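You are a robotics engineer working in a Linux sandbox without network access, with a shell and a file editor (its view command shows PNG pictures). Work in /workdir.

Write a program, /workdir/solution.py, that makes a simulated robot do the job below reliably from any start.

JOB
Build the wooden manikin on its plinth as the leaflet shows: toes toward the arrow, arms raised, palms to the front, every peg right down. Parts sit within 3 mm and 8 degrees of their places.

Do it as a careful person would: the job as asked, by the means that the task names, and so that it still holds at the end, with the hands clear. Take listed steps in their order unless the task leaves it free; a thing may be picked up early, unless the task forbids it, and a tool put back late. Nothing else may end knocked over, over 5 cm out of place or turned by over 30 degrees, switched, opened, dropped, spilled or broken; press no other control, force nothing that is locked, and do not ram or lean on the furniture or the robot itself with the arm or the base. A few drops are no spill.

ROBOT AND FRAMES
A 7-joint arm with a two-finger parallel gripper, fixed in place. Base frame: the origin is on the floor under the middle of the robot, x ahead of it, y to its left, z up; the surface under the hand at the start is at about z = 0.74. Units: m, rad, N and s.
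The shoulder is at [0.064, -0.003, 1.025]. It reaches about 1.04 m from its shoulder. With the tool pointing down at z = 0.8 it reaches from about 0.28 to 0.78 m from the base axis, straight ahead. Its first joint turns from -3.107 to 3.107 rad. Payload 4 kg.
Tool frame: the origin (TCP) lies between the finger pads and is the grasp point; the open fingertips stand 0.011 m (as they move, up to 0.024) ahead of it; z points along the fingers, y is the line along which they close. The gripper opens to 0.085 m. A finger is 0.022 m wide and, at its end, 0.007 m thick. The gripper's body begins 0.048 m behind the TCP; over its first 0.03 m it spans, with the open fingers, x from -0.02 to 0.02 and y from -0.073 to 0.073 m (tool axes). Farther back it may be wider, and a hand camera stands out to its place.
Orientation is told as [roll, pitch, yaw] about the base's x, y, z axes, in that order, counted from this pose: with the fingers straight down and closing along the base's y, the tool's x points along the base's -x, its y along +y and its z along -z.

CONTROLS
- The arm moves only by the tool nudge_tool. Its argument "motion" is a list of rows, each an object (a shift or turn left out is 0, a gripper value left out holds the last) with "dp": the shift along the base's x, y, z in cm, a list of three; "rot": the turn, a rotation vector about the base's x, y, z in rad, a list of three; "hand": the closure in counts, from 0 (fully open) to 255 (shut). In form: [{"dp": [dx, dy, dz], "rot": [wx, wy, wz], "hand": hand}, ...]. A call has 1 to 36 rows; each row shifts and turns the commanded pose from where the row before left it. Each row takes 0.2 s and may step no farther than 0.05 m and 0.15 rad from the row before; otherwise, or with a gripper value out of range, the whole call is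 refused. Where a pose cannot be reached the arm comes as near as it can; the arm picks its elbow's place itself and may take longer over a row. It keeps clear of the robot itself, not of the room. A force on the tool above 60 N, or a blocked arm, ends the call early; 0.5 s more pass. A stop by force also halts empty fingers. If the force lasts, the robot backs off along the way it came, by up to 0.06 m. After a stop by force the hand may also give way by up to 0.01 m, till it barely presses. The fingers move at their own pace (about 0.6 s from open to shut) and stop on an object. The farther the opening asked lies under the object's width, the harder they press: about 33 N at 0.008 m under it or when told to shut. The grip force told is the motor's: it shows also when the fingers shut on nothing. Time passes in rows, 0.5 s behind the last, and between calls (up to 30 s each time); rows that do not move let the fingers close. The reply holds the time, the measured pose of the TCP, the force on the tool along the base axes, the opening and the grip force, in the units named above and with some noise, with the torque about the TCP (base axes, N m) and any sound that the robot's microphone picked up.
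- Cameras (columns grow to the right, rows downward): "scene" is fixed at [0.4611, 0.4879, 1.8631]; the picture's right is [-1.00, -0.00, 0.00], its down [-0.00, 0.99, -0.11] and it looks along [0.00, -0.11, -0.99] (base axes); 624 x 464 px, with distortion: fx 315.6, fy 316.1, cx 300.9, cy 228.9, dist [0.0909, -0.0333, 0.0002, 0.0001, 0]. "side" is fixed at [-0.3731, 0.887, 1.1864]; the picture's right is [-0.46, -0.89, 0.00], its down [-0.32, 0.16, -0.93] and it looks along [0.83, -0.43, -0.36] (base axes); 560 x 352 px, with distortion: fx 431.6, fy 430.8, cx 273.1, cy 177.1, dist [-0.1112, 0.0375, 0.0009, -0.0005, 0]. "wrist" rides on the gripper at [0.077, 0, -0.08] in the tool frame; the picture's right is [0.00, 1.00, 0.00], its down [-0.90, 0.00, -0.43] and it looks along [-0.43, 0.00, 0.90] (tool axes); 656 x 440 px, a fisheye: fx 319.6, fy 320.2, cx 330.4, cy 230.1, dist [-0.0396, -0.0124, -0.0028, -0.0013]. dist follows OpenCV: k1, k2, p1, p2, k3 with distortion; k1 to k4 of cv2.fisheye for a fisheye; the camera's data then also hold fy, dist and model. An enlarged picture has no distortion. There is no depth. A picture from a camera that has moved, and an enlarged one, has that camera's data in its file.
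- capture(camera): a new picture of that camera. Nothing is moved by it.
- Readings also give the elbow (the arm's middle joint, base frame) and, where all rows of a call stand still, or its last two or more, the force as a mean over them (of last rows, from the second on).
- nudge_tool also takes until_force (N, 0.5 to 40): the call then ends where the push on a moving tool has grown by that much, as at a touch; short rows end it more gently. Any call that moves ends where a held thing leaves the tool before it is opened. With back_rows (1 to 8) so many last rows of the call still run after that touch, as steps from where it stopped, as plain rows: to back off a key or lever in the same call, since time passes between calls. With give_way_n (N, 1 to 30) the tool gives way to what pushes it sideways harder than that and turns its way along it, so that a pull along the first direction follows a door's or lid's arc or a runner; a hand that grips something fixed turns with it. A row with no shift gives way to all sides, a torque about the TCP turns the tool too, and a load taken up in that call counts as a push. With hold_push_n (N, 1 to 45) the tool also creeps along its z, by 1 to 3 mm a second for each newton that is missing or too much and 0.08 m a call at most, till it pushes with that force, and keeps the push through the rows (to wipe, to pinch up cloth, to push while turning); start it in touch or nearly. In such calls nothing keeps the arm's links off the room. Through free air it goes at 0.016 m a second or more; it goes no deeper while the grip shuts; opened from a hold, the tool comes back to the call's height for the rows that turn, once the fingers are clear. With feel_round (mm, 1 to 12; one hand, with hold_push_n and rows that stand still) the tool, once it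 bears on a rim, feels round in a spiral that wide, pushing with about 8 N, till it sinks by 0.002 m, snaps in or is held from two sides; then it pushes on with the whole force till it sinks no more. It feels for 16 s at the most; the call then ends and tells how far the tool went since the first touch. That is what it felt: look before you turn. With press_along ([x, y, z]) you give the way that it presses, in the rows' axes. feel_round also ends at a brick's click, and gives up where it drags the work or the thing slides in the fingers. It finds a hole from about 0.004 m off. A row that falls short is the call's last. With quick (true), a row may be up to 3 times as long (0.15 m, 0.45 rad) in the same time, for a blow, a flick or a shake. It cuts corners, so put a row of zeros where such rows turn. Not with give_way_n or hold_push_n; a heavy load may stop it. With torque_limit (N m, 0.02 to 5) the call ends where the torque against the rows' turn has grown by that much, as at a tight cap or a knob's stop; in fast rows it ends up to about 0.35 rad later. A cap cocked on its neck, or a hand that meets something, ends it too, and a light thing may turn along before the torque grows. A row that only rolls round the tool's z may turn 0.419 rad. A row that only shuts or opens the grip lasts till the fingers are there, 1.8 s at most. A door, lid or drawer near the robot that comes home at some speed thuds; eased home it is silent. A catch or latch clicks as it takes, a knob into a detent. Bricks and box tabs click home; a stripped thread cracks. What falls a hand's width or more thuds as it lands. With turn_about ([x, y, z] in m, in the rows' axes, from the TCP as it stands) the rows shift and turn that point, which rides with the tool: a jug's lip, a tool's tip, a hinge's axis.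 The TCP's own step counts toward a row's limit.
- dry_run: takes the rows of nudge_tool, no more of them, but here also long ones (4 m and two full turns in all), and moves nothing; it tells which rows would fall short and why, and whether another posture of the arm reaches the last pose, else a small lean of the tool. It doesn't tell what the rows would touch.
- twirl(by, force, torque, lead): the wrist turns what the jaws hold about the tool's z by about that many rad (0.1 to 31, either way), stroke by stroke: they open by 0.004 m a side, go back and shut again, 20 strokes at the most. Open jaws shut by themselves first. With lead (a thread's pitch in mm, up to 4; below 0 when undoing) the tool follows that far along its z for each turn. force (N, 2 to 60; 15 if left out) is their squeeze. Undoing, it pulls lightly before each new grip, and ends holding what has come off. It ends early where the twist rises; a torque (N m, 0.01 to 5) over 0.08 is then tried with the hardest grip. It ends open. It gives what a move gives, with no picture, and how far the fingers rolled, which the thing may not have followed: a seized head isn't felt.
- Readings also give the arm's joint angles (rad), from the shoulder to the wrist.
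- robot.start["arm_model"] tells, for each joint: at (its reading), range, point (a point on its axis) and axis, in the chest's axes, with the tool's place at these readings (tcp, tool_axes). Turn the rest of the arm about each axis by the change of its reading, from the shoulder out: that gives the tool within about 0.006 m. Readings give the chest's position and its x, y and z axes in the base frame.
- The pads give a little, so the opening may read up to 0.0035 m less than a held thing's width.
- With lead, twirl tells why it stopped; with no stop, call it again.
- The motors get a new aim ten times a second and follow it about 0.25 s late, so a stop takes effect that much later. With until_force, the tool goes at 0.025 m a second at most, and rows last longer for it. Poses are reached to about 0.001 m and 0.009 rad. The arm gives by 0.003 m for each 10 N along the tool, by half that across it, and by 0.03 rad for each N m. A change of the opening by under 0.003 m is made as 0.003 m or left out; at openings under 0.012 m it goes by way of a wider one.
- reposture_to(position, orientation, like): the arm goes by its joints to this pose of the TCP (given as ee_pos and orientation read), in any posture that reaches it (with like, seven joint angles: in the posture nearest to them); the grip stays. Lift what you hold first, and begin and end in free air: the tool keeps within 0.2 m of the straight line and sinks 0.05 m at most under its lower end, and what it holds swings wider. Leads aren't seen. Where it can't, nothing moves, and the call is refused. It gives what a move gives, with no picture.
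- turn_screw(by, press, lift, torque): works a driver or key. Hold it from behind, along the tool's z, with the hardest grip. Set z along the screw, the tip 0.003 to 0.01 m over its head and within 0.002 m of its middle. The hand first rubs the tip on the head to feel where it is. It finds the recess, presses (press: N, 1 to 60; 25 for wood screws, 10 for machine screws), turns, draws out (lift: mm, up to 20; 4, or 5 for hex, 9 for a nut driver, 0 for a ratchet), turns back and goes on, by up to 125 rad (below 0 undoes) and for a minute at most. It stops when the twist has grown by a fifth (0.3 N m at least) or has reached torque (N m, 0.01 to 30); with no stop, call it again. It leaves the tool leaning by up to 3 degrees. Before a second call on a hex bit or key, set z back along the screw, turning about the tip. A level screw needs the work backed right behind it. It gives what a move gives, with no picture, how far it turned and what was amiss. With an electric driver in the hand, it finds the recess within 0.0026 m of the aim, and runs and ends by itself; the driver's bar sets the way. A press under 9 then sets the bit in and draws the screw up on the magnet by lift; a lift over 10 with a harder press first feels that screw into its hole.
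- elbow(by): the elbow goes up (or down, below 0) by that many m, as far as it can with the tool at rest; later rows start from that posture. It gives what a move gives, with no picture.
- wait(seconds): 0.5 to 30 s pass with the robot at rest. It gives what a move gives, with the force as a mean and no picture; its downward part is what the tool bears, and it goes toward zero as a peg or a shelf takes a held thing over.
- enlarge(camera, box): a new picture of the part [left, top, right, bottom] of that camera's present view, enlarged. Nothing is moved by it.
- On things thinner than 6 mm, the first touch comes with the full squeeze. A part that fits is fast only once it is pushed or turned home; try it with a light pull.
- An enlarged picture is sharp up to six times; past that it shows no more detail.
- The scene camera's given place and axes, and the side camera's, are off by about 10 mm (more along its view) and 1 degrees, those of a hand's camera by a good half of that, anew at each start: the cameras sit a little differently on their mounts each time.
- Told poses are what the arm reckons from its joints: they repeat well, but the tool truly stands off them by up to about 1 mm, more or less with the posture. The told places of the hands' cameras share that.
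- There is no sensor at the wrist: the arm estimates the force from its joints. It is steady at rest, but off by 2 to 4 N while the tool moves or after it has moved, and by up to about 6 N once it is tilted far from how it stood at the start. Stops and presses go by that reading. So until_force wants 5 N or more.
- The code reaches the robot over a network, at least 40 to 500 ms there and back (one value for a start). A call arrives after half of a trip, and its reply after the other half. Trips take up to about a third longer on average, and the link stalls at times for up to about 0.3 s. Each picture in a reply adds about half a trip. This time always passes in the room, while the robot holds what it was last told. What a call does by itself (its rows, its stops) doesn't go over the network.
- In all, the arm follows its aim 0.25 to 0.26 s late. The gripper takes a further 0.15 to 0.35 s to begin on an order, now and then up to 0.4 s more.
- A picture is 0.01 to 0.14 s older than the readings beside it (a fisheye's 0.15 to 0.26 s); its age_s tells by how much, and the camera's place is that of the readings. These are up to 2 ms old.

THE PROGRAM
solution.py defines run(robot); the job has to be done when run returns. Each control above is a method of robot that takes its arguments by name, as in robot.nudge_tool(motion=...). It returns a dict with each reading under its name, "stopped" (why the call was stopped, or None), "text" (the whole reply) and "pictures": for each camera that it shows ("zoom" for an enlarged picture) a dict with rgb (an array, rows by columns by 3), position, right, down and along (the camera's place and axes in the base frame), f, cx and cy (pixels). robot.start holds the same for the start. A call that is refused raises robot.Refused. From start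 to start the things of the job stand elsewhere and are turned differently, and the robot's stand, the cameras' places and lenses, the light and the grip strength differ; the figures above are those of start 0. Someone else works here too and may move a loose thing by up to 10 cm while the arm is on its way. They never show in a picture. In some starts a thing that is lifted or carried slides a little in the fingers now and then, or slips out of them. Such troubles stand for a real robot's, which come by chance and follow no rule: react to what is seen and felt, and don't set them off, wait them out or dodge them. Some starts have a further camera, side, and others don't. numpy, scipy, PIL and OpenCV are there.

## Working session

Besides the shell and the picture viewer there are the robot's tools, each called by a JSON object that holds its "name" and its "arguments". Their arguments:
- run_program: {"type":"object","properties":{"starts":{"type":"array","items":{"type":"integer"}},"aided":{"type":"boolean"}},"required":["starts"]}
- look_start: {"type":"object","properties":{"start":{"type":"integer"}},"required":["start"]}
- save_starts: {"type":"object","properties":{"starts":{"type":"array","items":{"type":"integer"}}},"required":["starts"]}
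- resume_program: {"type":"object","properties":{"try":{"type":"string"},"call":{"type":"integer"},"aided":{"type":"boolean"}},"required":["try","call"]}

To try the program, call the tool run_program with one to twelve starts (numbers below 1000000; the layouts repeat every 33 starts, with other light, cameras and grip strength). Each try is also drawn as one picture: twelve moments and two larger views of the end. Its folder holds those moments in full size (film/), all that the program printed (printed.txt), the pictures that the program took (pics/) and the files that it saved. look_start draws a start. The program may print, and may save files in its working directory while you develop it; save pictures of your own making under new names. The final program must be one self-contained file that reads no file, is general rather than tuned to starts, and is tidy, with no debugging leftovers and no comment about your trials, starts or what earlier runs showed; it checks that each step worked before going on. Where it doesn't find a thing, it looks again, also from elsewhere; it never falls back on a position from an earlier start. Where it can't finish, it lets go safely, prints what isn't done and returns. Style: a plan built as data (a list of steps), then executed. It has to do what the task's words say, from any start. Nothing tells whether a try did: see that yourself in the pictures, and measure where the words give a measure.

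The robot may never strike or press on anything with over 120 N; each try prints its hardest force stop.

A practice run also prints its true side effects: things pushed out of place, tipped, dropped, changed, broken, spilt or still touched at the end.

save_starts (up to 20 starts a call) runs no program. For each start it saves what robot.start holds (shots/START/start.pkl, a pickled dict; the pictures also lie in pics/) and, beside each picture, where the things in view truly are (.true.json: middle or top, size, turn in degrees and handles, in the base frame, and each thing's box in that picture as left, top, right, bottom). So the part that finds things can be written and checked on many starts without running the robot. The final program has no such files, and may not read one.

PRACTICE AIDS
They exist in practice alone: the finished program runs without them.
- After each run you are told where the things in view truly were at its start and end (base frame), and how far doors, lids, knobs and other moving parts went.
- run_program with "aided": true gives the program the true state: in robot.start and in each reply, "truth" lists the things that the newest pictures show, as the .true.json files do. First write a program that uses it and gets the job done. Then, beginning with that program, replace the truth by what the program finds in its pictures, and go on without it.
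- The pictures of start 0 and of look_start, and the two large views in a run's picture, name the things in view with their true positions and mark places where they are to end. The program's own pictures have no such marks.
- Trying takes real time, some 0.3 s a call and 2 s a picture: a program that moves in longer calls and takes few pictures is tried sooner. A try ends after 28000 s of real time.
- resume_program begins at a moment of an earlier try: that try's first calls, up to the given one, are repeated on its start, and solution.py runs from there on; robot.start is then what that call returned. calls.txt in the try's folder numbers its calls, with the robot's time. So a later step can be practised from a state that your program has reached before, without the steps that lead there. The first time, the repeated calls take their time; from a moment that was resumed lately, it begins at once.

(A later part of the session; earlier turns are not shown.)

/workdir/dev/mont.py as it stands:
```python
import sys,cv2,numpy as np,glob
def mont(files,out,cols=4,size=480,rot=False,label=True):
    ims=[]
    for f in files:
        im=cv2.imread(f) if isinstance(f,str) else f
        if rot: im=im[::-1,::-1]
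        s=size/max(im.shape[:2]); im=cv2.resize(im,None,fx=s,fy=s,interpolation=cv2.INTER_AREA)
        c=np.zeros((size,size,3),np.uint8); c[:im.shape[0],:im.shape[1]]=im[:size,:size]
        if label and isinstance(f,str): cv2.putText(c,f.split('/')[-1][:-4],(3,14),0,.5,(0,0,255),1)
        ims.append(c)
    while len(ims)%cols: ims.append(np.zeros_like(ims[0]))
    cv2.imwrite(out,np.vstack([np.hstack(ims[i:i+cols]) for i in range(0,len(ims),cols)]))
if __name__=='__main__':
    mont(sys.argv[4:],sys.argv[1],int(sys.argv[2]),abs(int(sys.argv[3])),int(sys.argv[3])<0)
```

{"name": "run_program", "arguments": {"starts": [0,1,4,9,14,27], "aided": true}}

```text
start 0: the program ran to its end; ended at 67 s after 79 calls; force stops 0; side effects: none; picture: runs/009_start0/film.png
truly, at the start (base frame, m): weighted plinth middle [0.457, 0.452, 0.75], turned -40.0 degrees; manikin hips middle [0.242, 0.835, 0.772], turned 136.0 degrees; manikin chest middle [0.619, 0.538, 0.775], turned 175.0 degrees; manikin head middle [0.419, 0.315, 0.771], turned -123.0 degrees; manikin foot middle [0.228, 0.432, 0.754], turned -166.0 degrees; manikin shin middle [0.235, 0.683, 0.784], turned -49.0 degrees; manikin thigh middle [0.204, 0.642, 0.752], turned 27.0 degrees; manikin upper arm middle [0.572, 0.305, 0.766], turned 135.0 degrees; manikin forearm middle [0.585, 0.429, 0.769], turned 122.0 degrees; manikin hand middle [0.556, 0.104, 0.764], turned -5.0 degrees; manikin foot middle [0.386, 0.534, 0.754], turned 27.0 degrees; manikin shin middle [0.274, 0.637, 0.784], turned -49.0 degrees; manikin thigh middle [0.322, 0.415, 0.752], turned 36.0 degrees; manikin upper arm middle [0.779, 0.181, 0.747], turned 103.0 degrees; manikin forearm middle [0.596,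 0.208, 0.769], turned 89.0 degrees; manikin hand middle [0.368, 0.267, 0.764], turned 165.0 degrees
truly, at the end (base frame, m): weighted plinth middle [0.457, 0.452, 0.75], turned -40.0 degrees; manikin hips middle [0.242, 0.835, 0.772], turned 136.0 degrees; manikin chest middle [0.619, 0.538, 0.775], turned 175.0 degrees; manikin head middle [0.419, 0.315, 0.771], turned -123.0 degrees; manikin foot middle [0.228, 0.432, 0.754], turned -166.0 degrees; manikin shin middle [0.235, 0.683, 0.784], turned -49.0 degrees; manikin thigh middle [0.204, 0.642, 0.752], turned 27.0 degrees; manikin upper arm middle [0.572, 0.305, 0.766], turned 135.0 degrees; manikin forearm middle [0.585, 0.429, 0.769], turned 122.0 degrees; manikin hand middle [0.556, 0.104, 0.764], turned -5.0 degrees; manikin foot middle [0.386, 0.534, 0.754], turned 27.0 degrees; manikin shin middle [0.274, 0.637, 0.784], turned -49.0 degrees; manikin thigh middle [0.322, 0.415, 0.752], turned 36.0 degrees; manikin upper arm middle [0.779, 0.181, 0.747], turned 103.0 degrees; manikin forearm middle [0.596, 0.208, 0.769], turned 89.0 degrees; manikin hand middle [0.368, 0.267, 0.764], turned 165.0 degrees
t7 None [-2.  1.  1.] [0.8 0.7 0.8] [0.382, -0.073, 0.454, 1.997, 0.054, 0.716, -0.045] [-0.09 -0.05  1.98 -0.    0.72  0.  ]
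t12 None [-4.  0.  3.] [ 0.3 -0.6 -0.1] [0.567, -0.061, 0.218, 1.988, 0.017, 0.716, -0.017] [ 0.34 -0.05  1.98 -0.    0.72  0.  ]
t18 None [ 5.  0. -4.] [-0.3 -0.5 -0. ] [0.757, -0.047, -0.016, 1.974, -0.005, 0.723, 0.014] [ 0.78 -0.05  1.98 -0.    0.72  0.  ]
t26 None [-2.  6.  0.] [ 0.5  0.6 -0.2] [0.949, -0.051, -0.251, 1.979, -0.023, 0.712, 0.028] [ 1.22 -0.05  1.98 -0.    0.72  0.  ]
t32 None [-0. -2. -5.] [ 0.5 -0.3  0.1] [1.134, -0.044, -0.482, 1.967, -0.059, 0.717, 0.07] [ 1.65 -0.05  1.98 -0.    0.72  0.  ]
t39 None [ 2. -6. -1.] [-0.2  0.2  0.5] [0.86, 0.845, -0.374, 0.874, 0.326, 1.489, 1.203] [1.01 0.81 0.89 0.06 1.45 1.34]
t46 None [2. 1. 3.] [0.2 0.8 0.1] [1.339, 0.792, 0.424, 1.173, 0.159, 1.21, -1.59] [ 1.13  0.77  1.16  0.47  1.27 -1.79]
t49 None [-2.  1. -3.] [-0.1 -0.2 -0.6] [0.803, 0.771, 0.265, 0.981, -0.246, 1.419, -1.358] [ 0.69  0.77  0.98 -0.06  1.4  -1.47]
t54 None [-1. -5.  3.] [-0.3  0.4 -0.2] [0.134, 0.576, -0.393, 1.674, -0.539, 0.691, 0.614] [ 0.4   0.54  1.69 -0.82  0.8   0.83]
noik
t59 None [1. 1. 3.] [ 0.9 -0.5  0.1] [1.513, 0.618, 0.314, 1.553, 0.55, 0.85, -0.73] [ 1.32  0.61  1.55  0.76  0.94 -0.88]
t65 None [-2. -1. -3.] [-0.7  0.2  0.4] [0.424, 1.042, -0.581, 0.719, 0.068, 1.602, 1.864] [ 0.6   0.98  0.74 -0.39  1.63  2.06]

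start 1: the program ran to its end; ended at 62 s after 79 calls; force stops 0; side effects: none; picture: runs/009_start1/film.png
truly, at the start (base frame, m): weighted plinth middle [0.396, 0.336, 0.75], turned -37.0 degrees; manikin hips middle [0.322, 0.448, 0.77], turned -110.0 degrees; manikin chest middle [0.646, 0.326, 0.766], turned -127.0 degrees; manikin head middle [0.338, 0.215, 0.771], turned -127.0 degrees; manikin foot middle [0.211, 0.753, 0.754], turned 35.0 degrees; manikin shin middle [0.076, 0.529, 0.784], turned -53.0 degrees; manikin thigh middle [0.046, 0.646, 0.752], turned 159.0 degrees; manikin upper arm middle [0.519, 0.2, 0.766], turned 141.0 degrees; manikin forearm middle [0.241, 0.332, 0.769], turned -123.0 degrees; manikin hand middle [0.36, 0.133, 0.764], turned 92.0 degrees; manikin foot middle [0.059, 0.712, 0.754], turned -83.0 degrees; manikin shin middle [0.113, 0.481, 0.784], turned -53.0 degrees; manikin thigh middle [0.471, 0.449, 0.752], turned 21.0 degrees; manikin upper arm middle [0.628, 0.11, 0.766], turned -39.0 degrees; manikin forearm middle [0.708, 0.406, 0.769], turned 3.0 degrees; manikin hand middle [0.548, 0.391, 0.764], turned 96.0 degrees
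truly, at the end (base frame, m): weighted plinth middle [0.396, 0.336, 0.75], turned -37.0 degrees; manikin hips middle [0.322, 0.448, 0.77], turned -110.0 degrees; manikin chest middle [0.646, 0.326, 0.766], turned -127.0 degrees; manikin head middle [0.338, 0.215, 0.771], turned -127.0 degrees; manikin foot middle [0.211, 0.753, 0.754], turned 35.0 degrees; manikin shin middle [0.076, 0.529, 0.784], turned -53.0 degrees; manikin thigh middle [0.046, 0.646, 0.752], turned 159.0 degrees; manikin upper arm middle [0.519, 0.2, 0.766], turned 141.0 degrees; manikin forearm middle [0.241, 0.332, 0.769], turned -123.0 degrees; manikin hand middle [0.36, 0.133, 0.764], turned 92.0 degrees; manikin foot middle [0.059, 0.712, 0.754], turned -83.0 degrees; manikin shin middle [0.113, 0.481, 0.784], turned -53.0 degrees; manikin thigh middle [0.471, 0.449, 0.752], turned 21.0 degrees; manikin upper arm middle [0.628, 0.11, 0.766], turned -39.0 degrees; manikin forearm middle [0.708, 0.406, 0.769], turned 3.0 degrees; manikin hand middle [0.548, 0.391, 0.764], turned 96.0 degrees
t7 None [ 0. -1.  0.] [0.3 0.2 0.7] [-0.684, -0.04, -0.483, 1.967, -0.047, 0.717, 0.056] [-0.17 -0.05  1.98  0.    0.72  0.  ]
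t11 None [-3.  1.  1.] [-0.1 -0.6 -0.3] [-0.445, -0.044, -0.668, 1.962, -0.07, 0.717, 0.077] [ 0.27 -0.05  1.98  0.    0.72  0.  ]
t16 None [ 0. -2.  3.] [ 0.8 -0.3  0.3] [-0.325, -0.049, -0.96, 1.957, -0.103, 0.723, 0.117] [ 0.7  -0.05  1.98  0.    0.72  0.  ]
t22 None [2. 9. 1.] [ 0.1 -0.4 -0.5] [-0.098, -0.07, -1.143, 1.955, -0.143, 0.723, 0.166] [ 1.14 -0.05  1.98  0.    0.72  0.  ]
t27 None [-1. -3. -2.] [ 0.5 -0.4  0.3] [0.129, -0.119, -1.281, 1.953, -0.272, 0.744, 0.297] [ 1.58 -0.05  1.98  0.    0.72  0.  ]
t34 None [ 1. -0.  2.] [ 0.8 -0.4 -0.6] [0.539, 0.621, -0.757, 1.44, 0.483, 1.288, 0.92] [0.98 0.5  1.46 0.06 1.19 1.27]
t41 None [-1. -2. -2.] [ 0.3 -0.1  0. ] [1.176, 0.518, 0.056, 1.648, 0.468, 1.087, -1.944] [ 1.14  0.52  1.65  0.5   1.1  -1.98]
t44 None [-2.  3.  2.] [-0.5  0.8 -0.3] [0.567, 0.464, -0.017, 1.524, -0.054, 1.157, -1.428] [ 0.58  0.47  1.52 -0.06  1.16 -1.42]
t50 None [3. 1. 1.] [-0.6  0.2  0.2] [-0.36, 0.426, -0.71, 2.032, -0.541, 0.59, 0.757] [ 0.18  0.33  2.05 -0.91  0.78  1.09]
noik
t55 None [-5.  1. -2.] [ 0.  -0.7  0.5] [1.312, 0.414, -0.112, 1.913, 0.869, 0.937, -1.18] [ 1.4   0.41  1.91  0.82  0.91 -1.14]
t61 None [-4.  8.  1.] [-0.1  0.3 -0.5] [0.01, 0.829, -0.895, 1.381, 0.192, 1.279, 1.754] [ 0.47  0.66  1.39 -0.39  1.34  2.23]

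start 4: the program ran to its end; ended at 70 s after 79 calls; force stops 0; side effects: none; picture: runs/009_start4/film.png
truly, at the start (base frame, m): weighted plinth middle [0.504, -0.061, 0.75], turned 179.0 degrees; manikin hips middle [0.575, 0.367, 0.77], turned -33.0 degrees; manikin chest middle [0.6, -0.222, 0.775], turned 51.0 degrees; manikin head middle [0.648, -0.517, 0.771], turned 61.0 degrees; manikin foot middle [0.333, 0.05, 0.754], turned -19.0 degrees; manikin shin middle [0.47, 0.19, 0.784], turned -90.0 degrees; manikin thigh middle [0.627, -0.016, 0.752], turned 131.0 degrees; manikin upper arm middle [0.47, -0.29, 0.766], turned 90.0 degrees; manikin forearm middle [0.371, -0.414, 0.769], turned -45.0 degrees; manikin hand middle [0.333, -0.412, 0.764], turned 86.0 degrees; manikin foot middle [0.358, -0.115, 0.754], turned -81.0 degrees; manikin shin middle [0.47, 0.13, 0.784], turned -90.0 degrees; manikin thigh middle [0.638, 0.133, 0.752], turned 16.0 degrees; manikin upper arm middle [0.47, -0.431, 0.766], turned -90.0 degrees; manikin forearm middle [0.672, -0.271, 0.769], turned -100.0 degrees; manikin hand middle [0.729, -0.33, 0.764], turned 105.0 degrees
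truly, at the end (base frame, m): weighted plinth middle [0.504, -0.061, 0.75], turned 179.0 degrees; manikin hips middle [0.575, 0.367, 0.77], turned -33.0 degrees; manikin chest middle [0.6, -0.222, 0.775], turned 51.0 degrees; manikin head middle [0.648, -0.517, 0.771], turned 61.0 degrees; manikin foot middle [0.333, 0.05, 0.754], turned -19.0 degrees; manikin shin middle [0.47, 0.19, 0.784], turned -90.0 degrees; manikin thigh middle [0.627, -0.016, 0.752], turned 131.0 degrees; manikin upper arm middle [0.47, -0.29, 0.766], turned 90.0 degrees; manikin forearm middle [0.371, -0.414, 0.769], turned -45.0 degrees; manikin hand middle [0.333, -0.412, 0.764], turned 86.0 degrees; manikin foot middle [0.358, -0.115, 0.754], turned -81.0 degrees; manikin shin middle [0.47, 0.13, 0.784], turned -90.0 degrees; manikin thigh middle [0.638, 0.133, 0.752], turned 16.0 degrees; manikin upper arm middle [0.47, -0.431, 0.766], turned -90.0 degrees; manikin forearm middle [0.672, -0.271, 0.769], turned -100.0 degrees; manikin hand middle [0.729, -0.33, 0.764], turned 105.0 degrees
t9 None [0. 4. 2.] [-0.2  0.3  1.4] [-0.913, -0.052, 0.082, 1.984, 0.0, 0.714, 0.0] [-0.99 -0.05  1.98 -0.    0.72  0.  ]
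t15 None [ 2.  2. -1.] [-0.8 -0.6  0.1] [-0.684, -0.049, -0.119, 1.977, -0.016, 0.716, 0.019] [-0.56 -0.05  1.98 -0.    0.72  0.  ]
t21 None [-1. -4. -1.] [ 0.4 -0.9  0.2] [-0.456, -0.044, -0.314, 1.969, -0.035, 0.726, 0.038] [-0.12 -0.05  1.98 -0.    0.72  0.  ]
t29 None [6. 4. 1.] [0.1 0.3 0.4] [-0.225, -0.044, -0.513, 1.967, -0.04, 0.719, 0.047] [ 0.32 -0.05  1.98 -0.    0.72  0.  ]
t35 None [ 2. -7.  6.] [-1.6  0.2 -0.4] [-0.003, -0.037, -0.71, 1.95, -0.065, 0.733, 0.07] [ 0.75 -0.05  1.98 -0.    0.72  0.  ]
t41 None [-5. -2. -6.] [ 0.8 -1.  -0.7] [-0.319, 0.496, -0.597, 1.573, 0.347, 1.194, 1.096] [0.08 0.42 1.59 0.07 1.14 1.35]
t48 None [-1.  3.  5.] [ 0.2  0.1 -0.9] [0.391, 0.438, 0.206, 1.792, 0.433, 0.981, -1.866] [ 0.25  0.44  1.79  0.53  1.02 -1.95]
t52 None [ 4. -3. -2.] [0.1 0.1 0.3] [-0.244, 0.429, 0.152, 1.585, -0.127, 1.152, -1.253] [-0.35  0.43  1.58 -0.06  1.15 -1.32]
t57 None [-1. -4. -7.] [ 0.3  0.3 -0.3] [-1.108, 0.372, -0.403, 2.018, -0.691, 0.773, 1.025] [-0.79  0.34  2.04 -0.85  0.87  1.17]
noik
t62 None [-3.  2. -2.] [0.1 0.9 0. ] [0.487, 0.318, -0.031, 2.065, 0.885, 0.843, -1.171] [ 0.52  0.32  2.06  0.87  0.84 -1.16]
t68 None [-2.  1.  2.] [-0.9 -0.3  0.4] [-0.88, 0.775, -0.794, 1.419, 0.113, 1.297, 1.902] [-0.45  0.63  1.44 -0.37  1.36  2.32]

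start 9: the program ran to its end; ended at 56 s after 79 calls; force stops 0; side effects: none; picture: runs/009_start9/film.png
truly, at the start (base frame, m): weighted plinth middle [0.453, 0.391, 0.75], turned -45.0 degrees; manikin hips middle [0.406, 0.528, 0.77], turned 37.0 degrees; manikin chest middle [0.721, 0.428, 0.775], turned 53.0 degrees; manikin head middle [0.404, 0.299, 0.771], turned 13.0 degrees; manikin foot middle [0.126, 0.771, 0.754], turned 159.0 degrees; manikin shin middle [0.202, 0.654, 0.784], turned -57.0 degrees; manikin thigh middle [0.243, 0.426, 0.752], turned 71.0 degrees; manikin upper arm middle [0.537, 0.269, 0.766], turned 135.0 degrees; manikin forearm middle [0.309, 0.325, 0.769], turned 129.0 degrees; manikin hand middle [0.567, 0.451, 0.764], turned -51.0 degrees; manikin foot middle [0.149, 0.455, 0.754], turned 91.0 degrees; manikin shin middle [0.235, 0.604, 0.784], turned -57.0 degrees; manikin thigh middle [0.285, 0.364, 0.752], turned 4.0 degrees; manikin upper arm middle [0.637, 0.17, 0.766], turned -45.0 degrees; manikin forearm middle [0.703, 0.312, 0.769], turned 8.0 degrees; manikin hand middle [0.529, 0.079, 0.764], turned 29.0 degrees
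truly, at the end (base frame, m): weighted plinth middle [0.453, 0.391, 0.75], turned -45.0 degrees; manikin hips middle [0.406, 0.528, 0.77], turned 37.0 degrees; manikin chest middle [0.721, 0.428, 0.775], turned 53.0 degrees; manikin head middle [0.404, 0.299, 0.771], turned 13.0 degrees; manikin foot middle [0.126, 0.771, 0.754], turned 159.0 degrees; manikin shin middle [0.202, 0.654, 0.784], turned -57.0 degrees; manikin thigh middle [0.243, 0.426, 0.752], turned 71.0 degrees; manikin upper arm middle [0.537, 0.269, 0.766], turned 135.0 degrees; manikin forearm middle [0.309, 0.325, 0.769], turned 129.0 degrees; manikin hand middle [0.567, 0.451, 0.764], turned -51.0 degrees; manikin foot middle [0.149, 0.455, 0.754], turned 91.0 degrees; manikin shin middle [0.235, 0.604, 0.784], turned -57.0 degrees; manikin thigh middle [0.285, 0.364, 0.752], turned 4.0 degrees; manikin upper arm middle [0.637, 0.17, 0.766], turned -45.0 degrees; manikin forearm middle [0.703, 0.312, 0.769], turned 8.0 degrees; manikin hand middle [0.529, 0.079, 0.764], turned 29.0 degrees
t7 None [-2.  4. -2.] [-0.8 -0.9  0.3] [0.176, -0.065, 0.323, 1.991, 0.035, 0.712, -0.03] [-0.16 -0.05  1.98  0.    0.72  0.  ]
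t10 None [3. 1. 4.] [ 0.5 -0.   0.4] [0.372, -0.054, 0.093, 1.984, 0.016, 0.717, -0.012] [ 0.28 -0.05  1.98  0.    0.72  0.  ]
t15 None [ 9.  0. -2.] [-0.  -0.2  0.1] [0.571, -0.045, -0.136, 1.97, -0.003, 0.724, 0.012] [ 0.71 -0.05  1.98 -0.    0.72  0.  ]
t20 None [-0. -5. -6.] [ 0.4 -0.3  0.2] [0.764, -0.044, -0.353, 1.969, -0.051, 0.721, 0.063] [ 1.15 -0.05  1.98 -0.    0.72  0.  ]
t25 None [2. 3. 2.] [ 0.3 -0.2  0. ] [0.962, -0.042, -0.588, 1.963, -0.049, 0.721, 0.058] [ 1.58 -0.05  1.98 -0.    0.72  0.  ]
t30 None [-5. -4.  5.] [-0.6  0.5  0.9] [0.73, 0.726, -0.447, 1.131, 0.347, 1.368, 1.126] [0.95 0.68 1.14 0.06 1.33 1.32]
t36 None [ 3. -5. -6.] [ 0.7 -0.5  0.1] [1.309, 0.688, 0.393, 1.372, 0.22, 1.131, -1.655] [ 1.09  0.67  1.36  0.48  1.19 -1.86]
t39 None [-7.  1.  2.] [ 0.5 -0.7  0. ] [0.742, 0.646, 0.255, 1.22, -0.223, 1.306, -1.333] [ 0.61  0.65  1.2  -0.06  1.3  -1.45]
t44 None [-4. -0.  3.] [-0.3  0.2  0.2] [-0.017, 0.499, -0.415, 1.822, -0.616, 0.661, 0.738] [ 0.28  0.46  1.83 -0.86  0.79  0.93]
noik
t49 None [5. 4. 1.] [-0.4  1.3  0.4] [1.473, 0.532, 0.265, 1.709, 0.648, 0.838, -0.862] [ 1.3   0.53  1.7   0.79  0.92 -0.98]
t55 None [2. 2. 1.] [ 0.6 -1.5  0.2] [0.258, 0.925, -0.635, 1.009, 0.072, 1.454, 1.852] [ 0.51  0.84  1.03 -0.39  1.5   2.14]

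start 14: the program ran to its end; ended at 64 s after 79 calls; force stops 0; side effects: none; picture: runs/009_start14/film.png
truly, at the start (base frame, m): weighted plinth middle [0.514, 0.404, 0.75], turned -121.0 degrees; manikin hips middle [0.203, 0.554, 0.77], turned 142.0 degrees; manikin chest middle [0.88, 0.14, 0.756], turned -140.0 degrees; manikin head middle [0.637, 0.129, 0.771], turned 114.0 degrees; manikin foot middle [0.291, 0.532, 0.754], turned -97.0 degrees; manikin shin middle [0.327, 0.657, 0.784], turned -43.0 degrees; manikin thigh middle [0.449, 0.484, 0.752], turned -9.0 degrees; manikin upper arm middle [0.599, 0.332, 0.754], turned -136.0 degrees; manikin forearm middle [0.501, 0.135, 0.769], turned 86.0 degrees; manikin hand middle [0.398, 0.427, 0.764], turned 56.0 degrees; manikin foot middle [0.173, 0.637, 0.754], turned -50.0 degrees; manikin shin middle [0.371, 0.616, 0.784], turned -43.0 degrees; manikin thigh middle [0.355, 0.369, 0.752], turned 71.0 degrees; manikin upper arm middle [0.737, 0.168, 0.766], turned -55.0 degrees; manikin forearm middle [0.625, 0.515, 0.769], turned 61.0 degrees; manikin hand middle [0.591, 0.082, 0.764], turned 1.0 degrees
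truly, at the end (base frame, m): weighted plinth middle [0.514, 0.404, 0.75], turned -121.0 degrees; manikin hips middle [0.203, 0.554, 0.77], turned 142.0 degrees; manikin chest middle [0.88, 0.14, 0.756], turned -140.0 degrees; manikin head middle [0.637, 0.129, 0.771], turned 114.0 degrees; manikin foot middle [0.291, 0.532, 0.754], turned -97.0 degrees; manikin shin middle [0.327, 0.657, 0.784], turned -43.0 degrees; manikin thigh middle [0.449, 0.484, 0.752], turned -9.0 degrees; manikin upper arm middle [0.599, 0.332, 0.754], turned -136.0 degrees; manikin forearm middle [0.501, 0.135, 0.769], turned 86.0 degrees; manikin hand middle [0.398, 0.427, 0.764], turned 56.0 degrees; manikin foot middle [0.173, 0.637, 0.754], turned -50.0 degrees; manikin shin middle [0.371, 0.616, 0.784], turned -43.0 degrees; manikin thigh middle [0.355, 0.369, 0.752], turned 71.0 degrees; manikin upper arm middle [0.737, 0.168, 0.766], turned -55.0 degrees; manikin forearm middle [0.625, 0.515, 0.769], turned 61.0 degrees; manikin hand middle [0.591, 0.082, 0.764], turned 1.0 degrees
t7 None [-4.  1. -3.] [ 0.8 -0.1  1.4] [0.62, -0.099, 0.773, 2.0, 0.124, 0.719, -0.108] [-0.21 -0.05  1.98 -0.    0.72  0.  ]
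t12 None [3. 1. 5.] [-0.3 -0.3 -0.5] [0.785, -0.073, 0.52, 1.99, 0.086, 0.723, -0.084] [ 0.23 -0.05  1.98 -0.    0.72  0.  ]
t17 None [-4. -1. -1.] [ 0.2 -0.   0.1] [0.96, -0.061, 0.284, 1.986, 0.024, 0.719, -0.019] [ 0.67 -0.05  1.98 -0.    0.72  0.  ]
t24 None [ 1. -2. -5.] [-0.1 -0.5 -0.2] [1.14, -0.049, 0.044, 1.974, -0.007, 0.724, 0.014] [ 1.1  -0.05  1.98 -0.    0.72  0.  ]
t30 None [1. 9. 3.] [1.  0.1 0.5] [1.321, -0.044, -0.215, 1.97, -0.002, 0.721, 0.002] [ 1.54 -0.05  1.98 -0.    0.72  0.  ]
t37 None [-2. -7. -3.] [-0.3 -0.1 -0.1] [0.824, 0.834, -0.147, 0.853, 0.161, 1.477, 1.3] [0.88 0.83 0.86 0.06 1.47 1.35]
t44 None [-5. -4. -3.] [-0.7 -0.1  0.5] [1.312, 0.84, 0.668, 1.161, -0.049, 1.203, -1.436] [ 1.01  0.78  1.14  0.47  1.27 -1.77]
t47 None [ 2.  1. -1.] [ 1.  -0.7 -0.4] [0.773, 0.81, 0.501, 0.949, -0.414, 1.473, -1.269] [ 0.57  0.79  0.93 -0.06  1.42 -1.46]
t52 None [ 2.  5. -1.] [0.5 0.  1. ] [0.206, 0.557, -0.108, 1.656, -0.738, 0.777, 0.775] [ 0.28  0.55  1.65 -0.8   0.82  0.81]
noik
t56 None [-2. -5.  2.] [ 0.7 -0.1 -0.5] [1.538, 0.66, 0.583, 1.546, 0.311, 0.791, -0.531] [ 1.19  0.62  1.53  0.76  0.94 -0.87]
t62 None [-5. -3.  2.] [-0.5 -0.5  0.4] [0.37, 1.031, -0.37, 0.677, -0.103, 1.628, 1.936] [ 0.48  1.    0.69 -0.39  1.66  2.05]

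start 27: the program ran to its end; ended at 86 s after 79 calls; force stops 0; side effects: none; picture: runs/009_start27/film.png
truly, at the start (base frame, m): weighted plinth middle [0.406, 0.06, 0.75], turned -2.0 degrees; manikin hips middle [0.362, 0.257, 0.77], turned -27.0 degrees; manikin chest middle [0.336, -0.321, 0.775], turned 23.0 degrees; manikin head middle [0.448, -0.153, 0.771], turned -95.0 degrees; manikin foot middle [0.476, 0.449, 0.754], turned 49.0 degrees; manikin shin middle [0.483, 0.315, 0.784], turned -95.0 degrees; manikin thigh middle [0.646, 0.077, 0.752], turned -53.0 degrees; manikin upper arm middle [0.472, -0.09, 0.758], turned -116.0 degrees; manikin forearm middle [0.71, 0.046, 0.769], turned -146.0 degrees; manikin hand middle [0.602, -0.062, 0.764], turned 85.0 degrees; manikin foot middle [0.338, 0.175, 0.754], turned -122.0 degrees; manikin shin middle [0.477, 0.255, 0.784], turned -95.0 degrees; manikin thigh middle [0.554, 0.069, 0.752], turned -148.0 degrees; manikin upper arm middle [0.491, -0.291, 0.766], turned -90.0 degrees; manikin forearm middle [0.311, -0.193, 0.769], turned 8.0 degrees; manikin hand middle [0.689, -0.003, 0.764], turned 99.0 degrees
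truly, at the end (base frame, m): weighted plinth middle [0.406, 0.06, 0.75], turned -2.0 degrees; manikin hips middle [0.362, 0.257, 0.77], turned -27.0 degrees; manikin chest middle [0.336, -0.321, 0.775], turned 23.0 degrees; manikin head middle [0.448, -0.153, 0.771], turned -95.0 degrees; manikin foot middle [0.476, 0.449, 0.754], turned 49.0 degrees; manikin shin middle [0.483, 0.315, 0.784], turned -95.0 degrees; manikin thigh middle [0.646, 0.077, 0.752], turned -53.0 degrees; manikin upper arm middle [0.472, -0.09, 0.758], turned -116.0 degrees; manikin forearm middle [0.71, 0.046, 0.769], turned -146.0 degrees; manikin hand middle [0.602, -0.062, 0.764], turned 85.0 degrees; manikin foot middle [0.338, 0.175, 0.754], turned -122.0 degrees; manikin shin middle [0.477, 0.255, 0.784], turned -95.0 degrees; manikin thigh middle [0.554, 0.069, 0.752], turned -148.0 degrees; manikin upper arm middle [0.491, -0.291, 0.766], turned -90.0 degrees; manikin forearm middle [0.311, -0.193, 0.769], turned 8.0 degrees; manikin hand middle [0.689, -0.003, 0.764], turned 99.0 degrees
t6 None [ 1. -4. -0.] [-0.1  0.7 -0.4] [-0.901, -0.045, -0.161, 1.972, -0.016, 0.719, 0.024] [-0.73 -0.05  1.98 -0.    0.71  0.  ]
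t14 None [6. 5. 2.] [ 0.  -1.4  0.3] [-0.665, -0.049, -0.356, 1.979, -0.033, 0.705, 0.037] [-0.29 -0.05  1.98 -0.    0.71  0.  ]
t23 None [-3. -5. -4.] [-0.1  0.1 -0.1] [-0.433, -0.042, -0.536, 1.962, -0.068, 0.723, 0.08] [ 0.15 -0.05  1.98 -0.    0.71  0.  ]
t36 None [ 3.  5. -2.] [0.1 0.6 0.5] [-0.201, -0.049, -0.731, 1.969, -0.079, 0.71, 0.098] [ 0.58 -0.05  1.98 -0.    0.71  0.  ]
t45 None [1. 1. 2.] [ 0.8 -1.2 -0.5] [0.024, -0.051, -0.932, 1.955, -0.096, 0.723, 0.108] [ 1.02 -0.05  1.98 -0.    0.71  0.  ]
t53 None [-4.  1.  1.] [-0.7  0.5  0.1] [-0.253, 0.358, -0.892, 1.857, 0.363, 1.105, 0.934] [0.44 0.23 1.88 0.06 1.05 1.25]
t61 None [-4.  2. -0.] [ 0.1  0.4 -0.7] [0.489, 0.29, -0.206, 2.039, 0.585, 1.019, -2.183] [ 0.66  0.28  2.04  0.53  0.99 -2.13]
t65 None [-3. -0. -4.] [-0.2  0.6  0. ] [-0.18, 0.225, -0.091, 1.888, -0.044, 1.045, -1.307] [-0.1   0.22  1.89 -0.06  1.04 -1.29]
t70 None [-2.  2.  3.] [-0.   0.5 -0.1] [-1.134, 0.218, -0.494, 2.26, -0.754, 0.819, 1.257] [-0.7   0.18  2.27 -0.84  0.9   1.36]
noik
t76 None [-3.  0. -2.] [ 0.2 -0.7  0.1] [0.627, 0.241, -0.476, 2.222, 0.899, 1.016, -1.461] [ 1.03  0.21  2.24  0.82  0.93 -1.36]
t84 None [0. 7. 0.] [-0.5  0.2 -0.1] [-0.878, 0.681, -1.045, 1.768, 0.171, 1.154, 1.829] [-0.22  0.44  1.79 -0.37  1.22  2.41]
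```

```bash
ls -l --time-style=full-iso /workdir/runs/009*/log.pkl /workdir/runs/009*/solution.py | cut -c24-; du -sh /workdir/runs/009*
```

```text
t 27282540 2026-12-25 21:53:11.165423592 +0000 /workdir/runs/009_start0/log.pkl
t    14748 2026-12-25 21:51:33.799007013 +0000 /workdir/runs/009_start0/solution.py
t 29757860 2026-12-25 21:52:30.593425414 +0000 /workdir/runs/009_start1/log.pkl
t    14748 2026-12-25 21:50:37.592342463 +0000 /workdir/runs/009_start1/solution.py
t 33741193 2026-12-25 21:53:18.005423285 +0000 /workdir/runs/009_start14/log.pkl
t    14748 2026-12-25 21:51:34.581377382 +0000 /workdir/runs/009_start14/solution.py
t 29684570 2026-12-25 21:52:39.985424992 +0000 /workdir/runs/009_start27/log.pkl
t    14748 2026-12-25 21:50:32.146312308 +0000 /workdir/runs/009_start27/solution.py
t 27837449 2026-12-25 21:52:38.889425042 +0000 /workdir/runs/009_start4/log.pkl
t    14748 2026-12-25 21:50:39.698271210 +0000 /workdir/runs/009_start4/solution.py
t 33832717 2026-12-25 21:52:31.149425389 +0000 /workdir/runs/009_start9/log.pkl
t    14748 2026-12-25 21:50:38.500302058 +0000 /workdir/runs/009_start9/solution.py
60M	/workdir/runs/009_start0
65M	/workdir/runs/009_start1
72M	/workdir/runs/009_start14
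64M	/workdir/runs/009_start27
60M	/workdir/runs/009_start4
72M	/workdir/runs/009_start9
```

```bash
cd /workdir/dev; cat > data.py <<'E'
import pickle,cv2,numpy as np,glob
def load(s,run='009'):
    T,L=pickle.load(open(glob.glob(f'/workdir/runs/{run}*_start{s}/log.pkl')[0],'rb'))
    for l in L: l[2]['rgb']=cv2.imdecode(l[2]['rgb'],1)
    return T,L
E
python3 - <<'E'
from data import *
from mont import mont
rng=np.random.default_rng(0)
ims=[]
for s in (0,1,4,9,14,27):
    T,L=load(s)
    z=[l for l in L if l[0]=='part']
    ims+=[L[[i for i,l in enumerate(L) if l[0]=='survey'][2]][2]['rgb'][...,::-1]]+[z[i][2]['rgb'][...,::-1] for i in rng.choice(len(z),6,replace=False)]+[L[-2][2]['rgb'][...,::-1]]
mont(ims,'/workdir/tmp/a.png',8,230)
E
```

```text
(no output)
```

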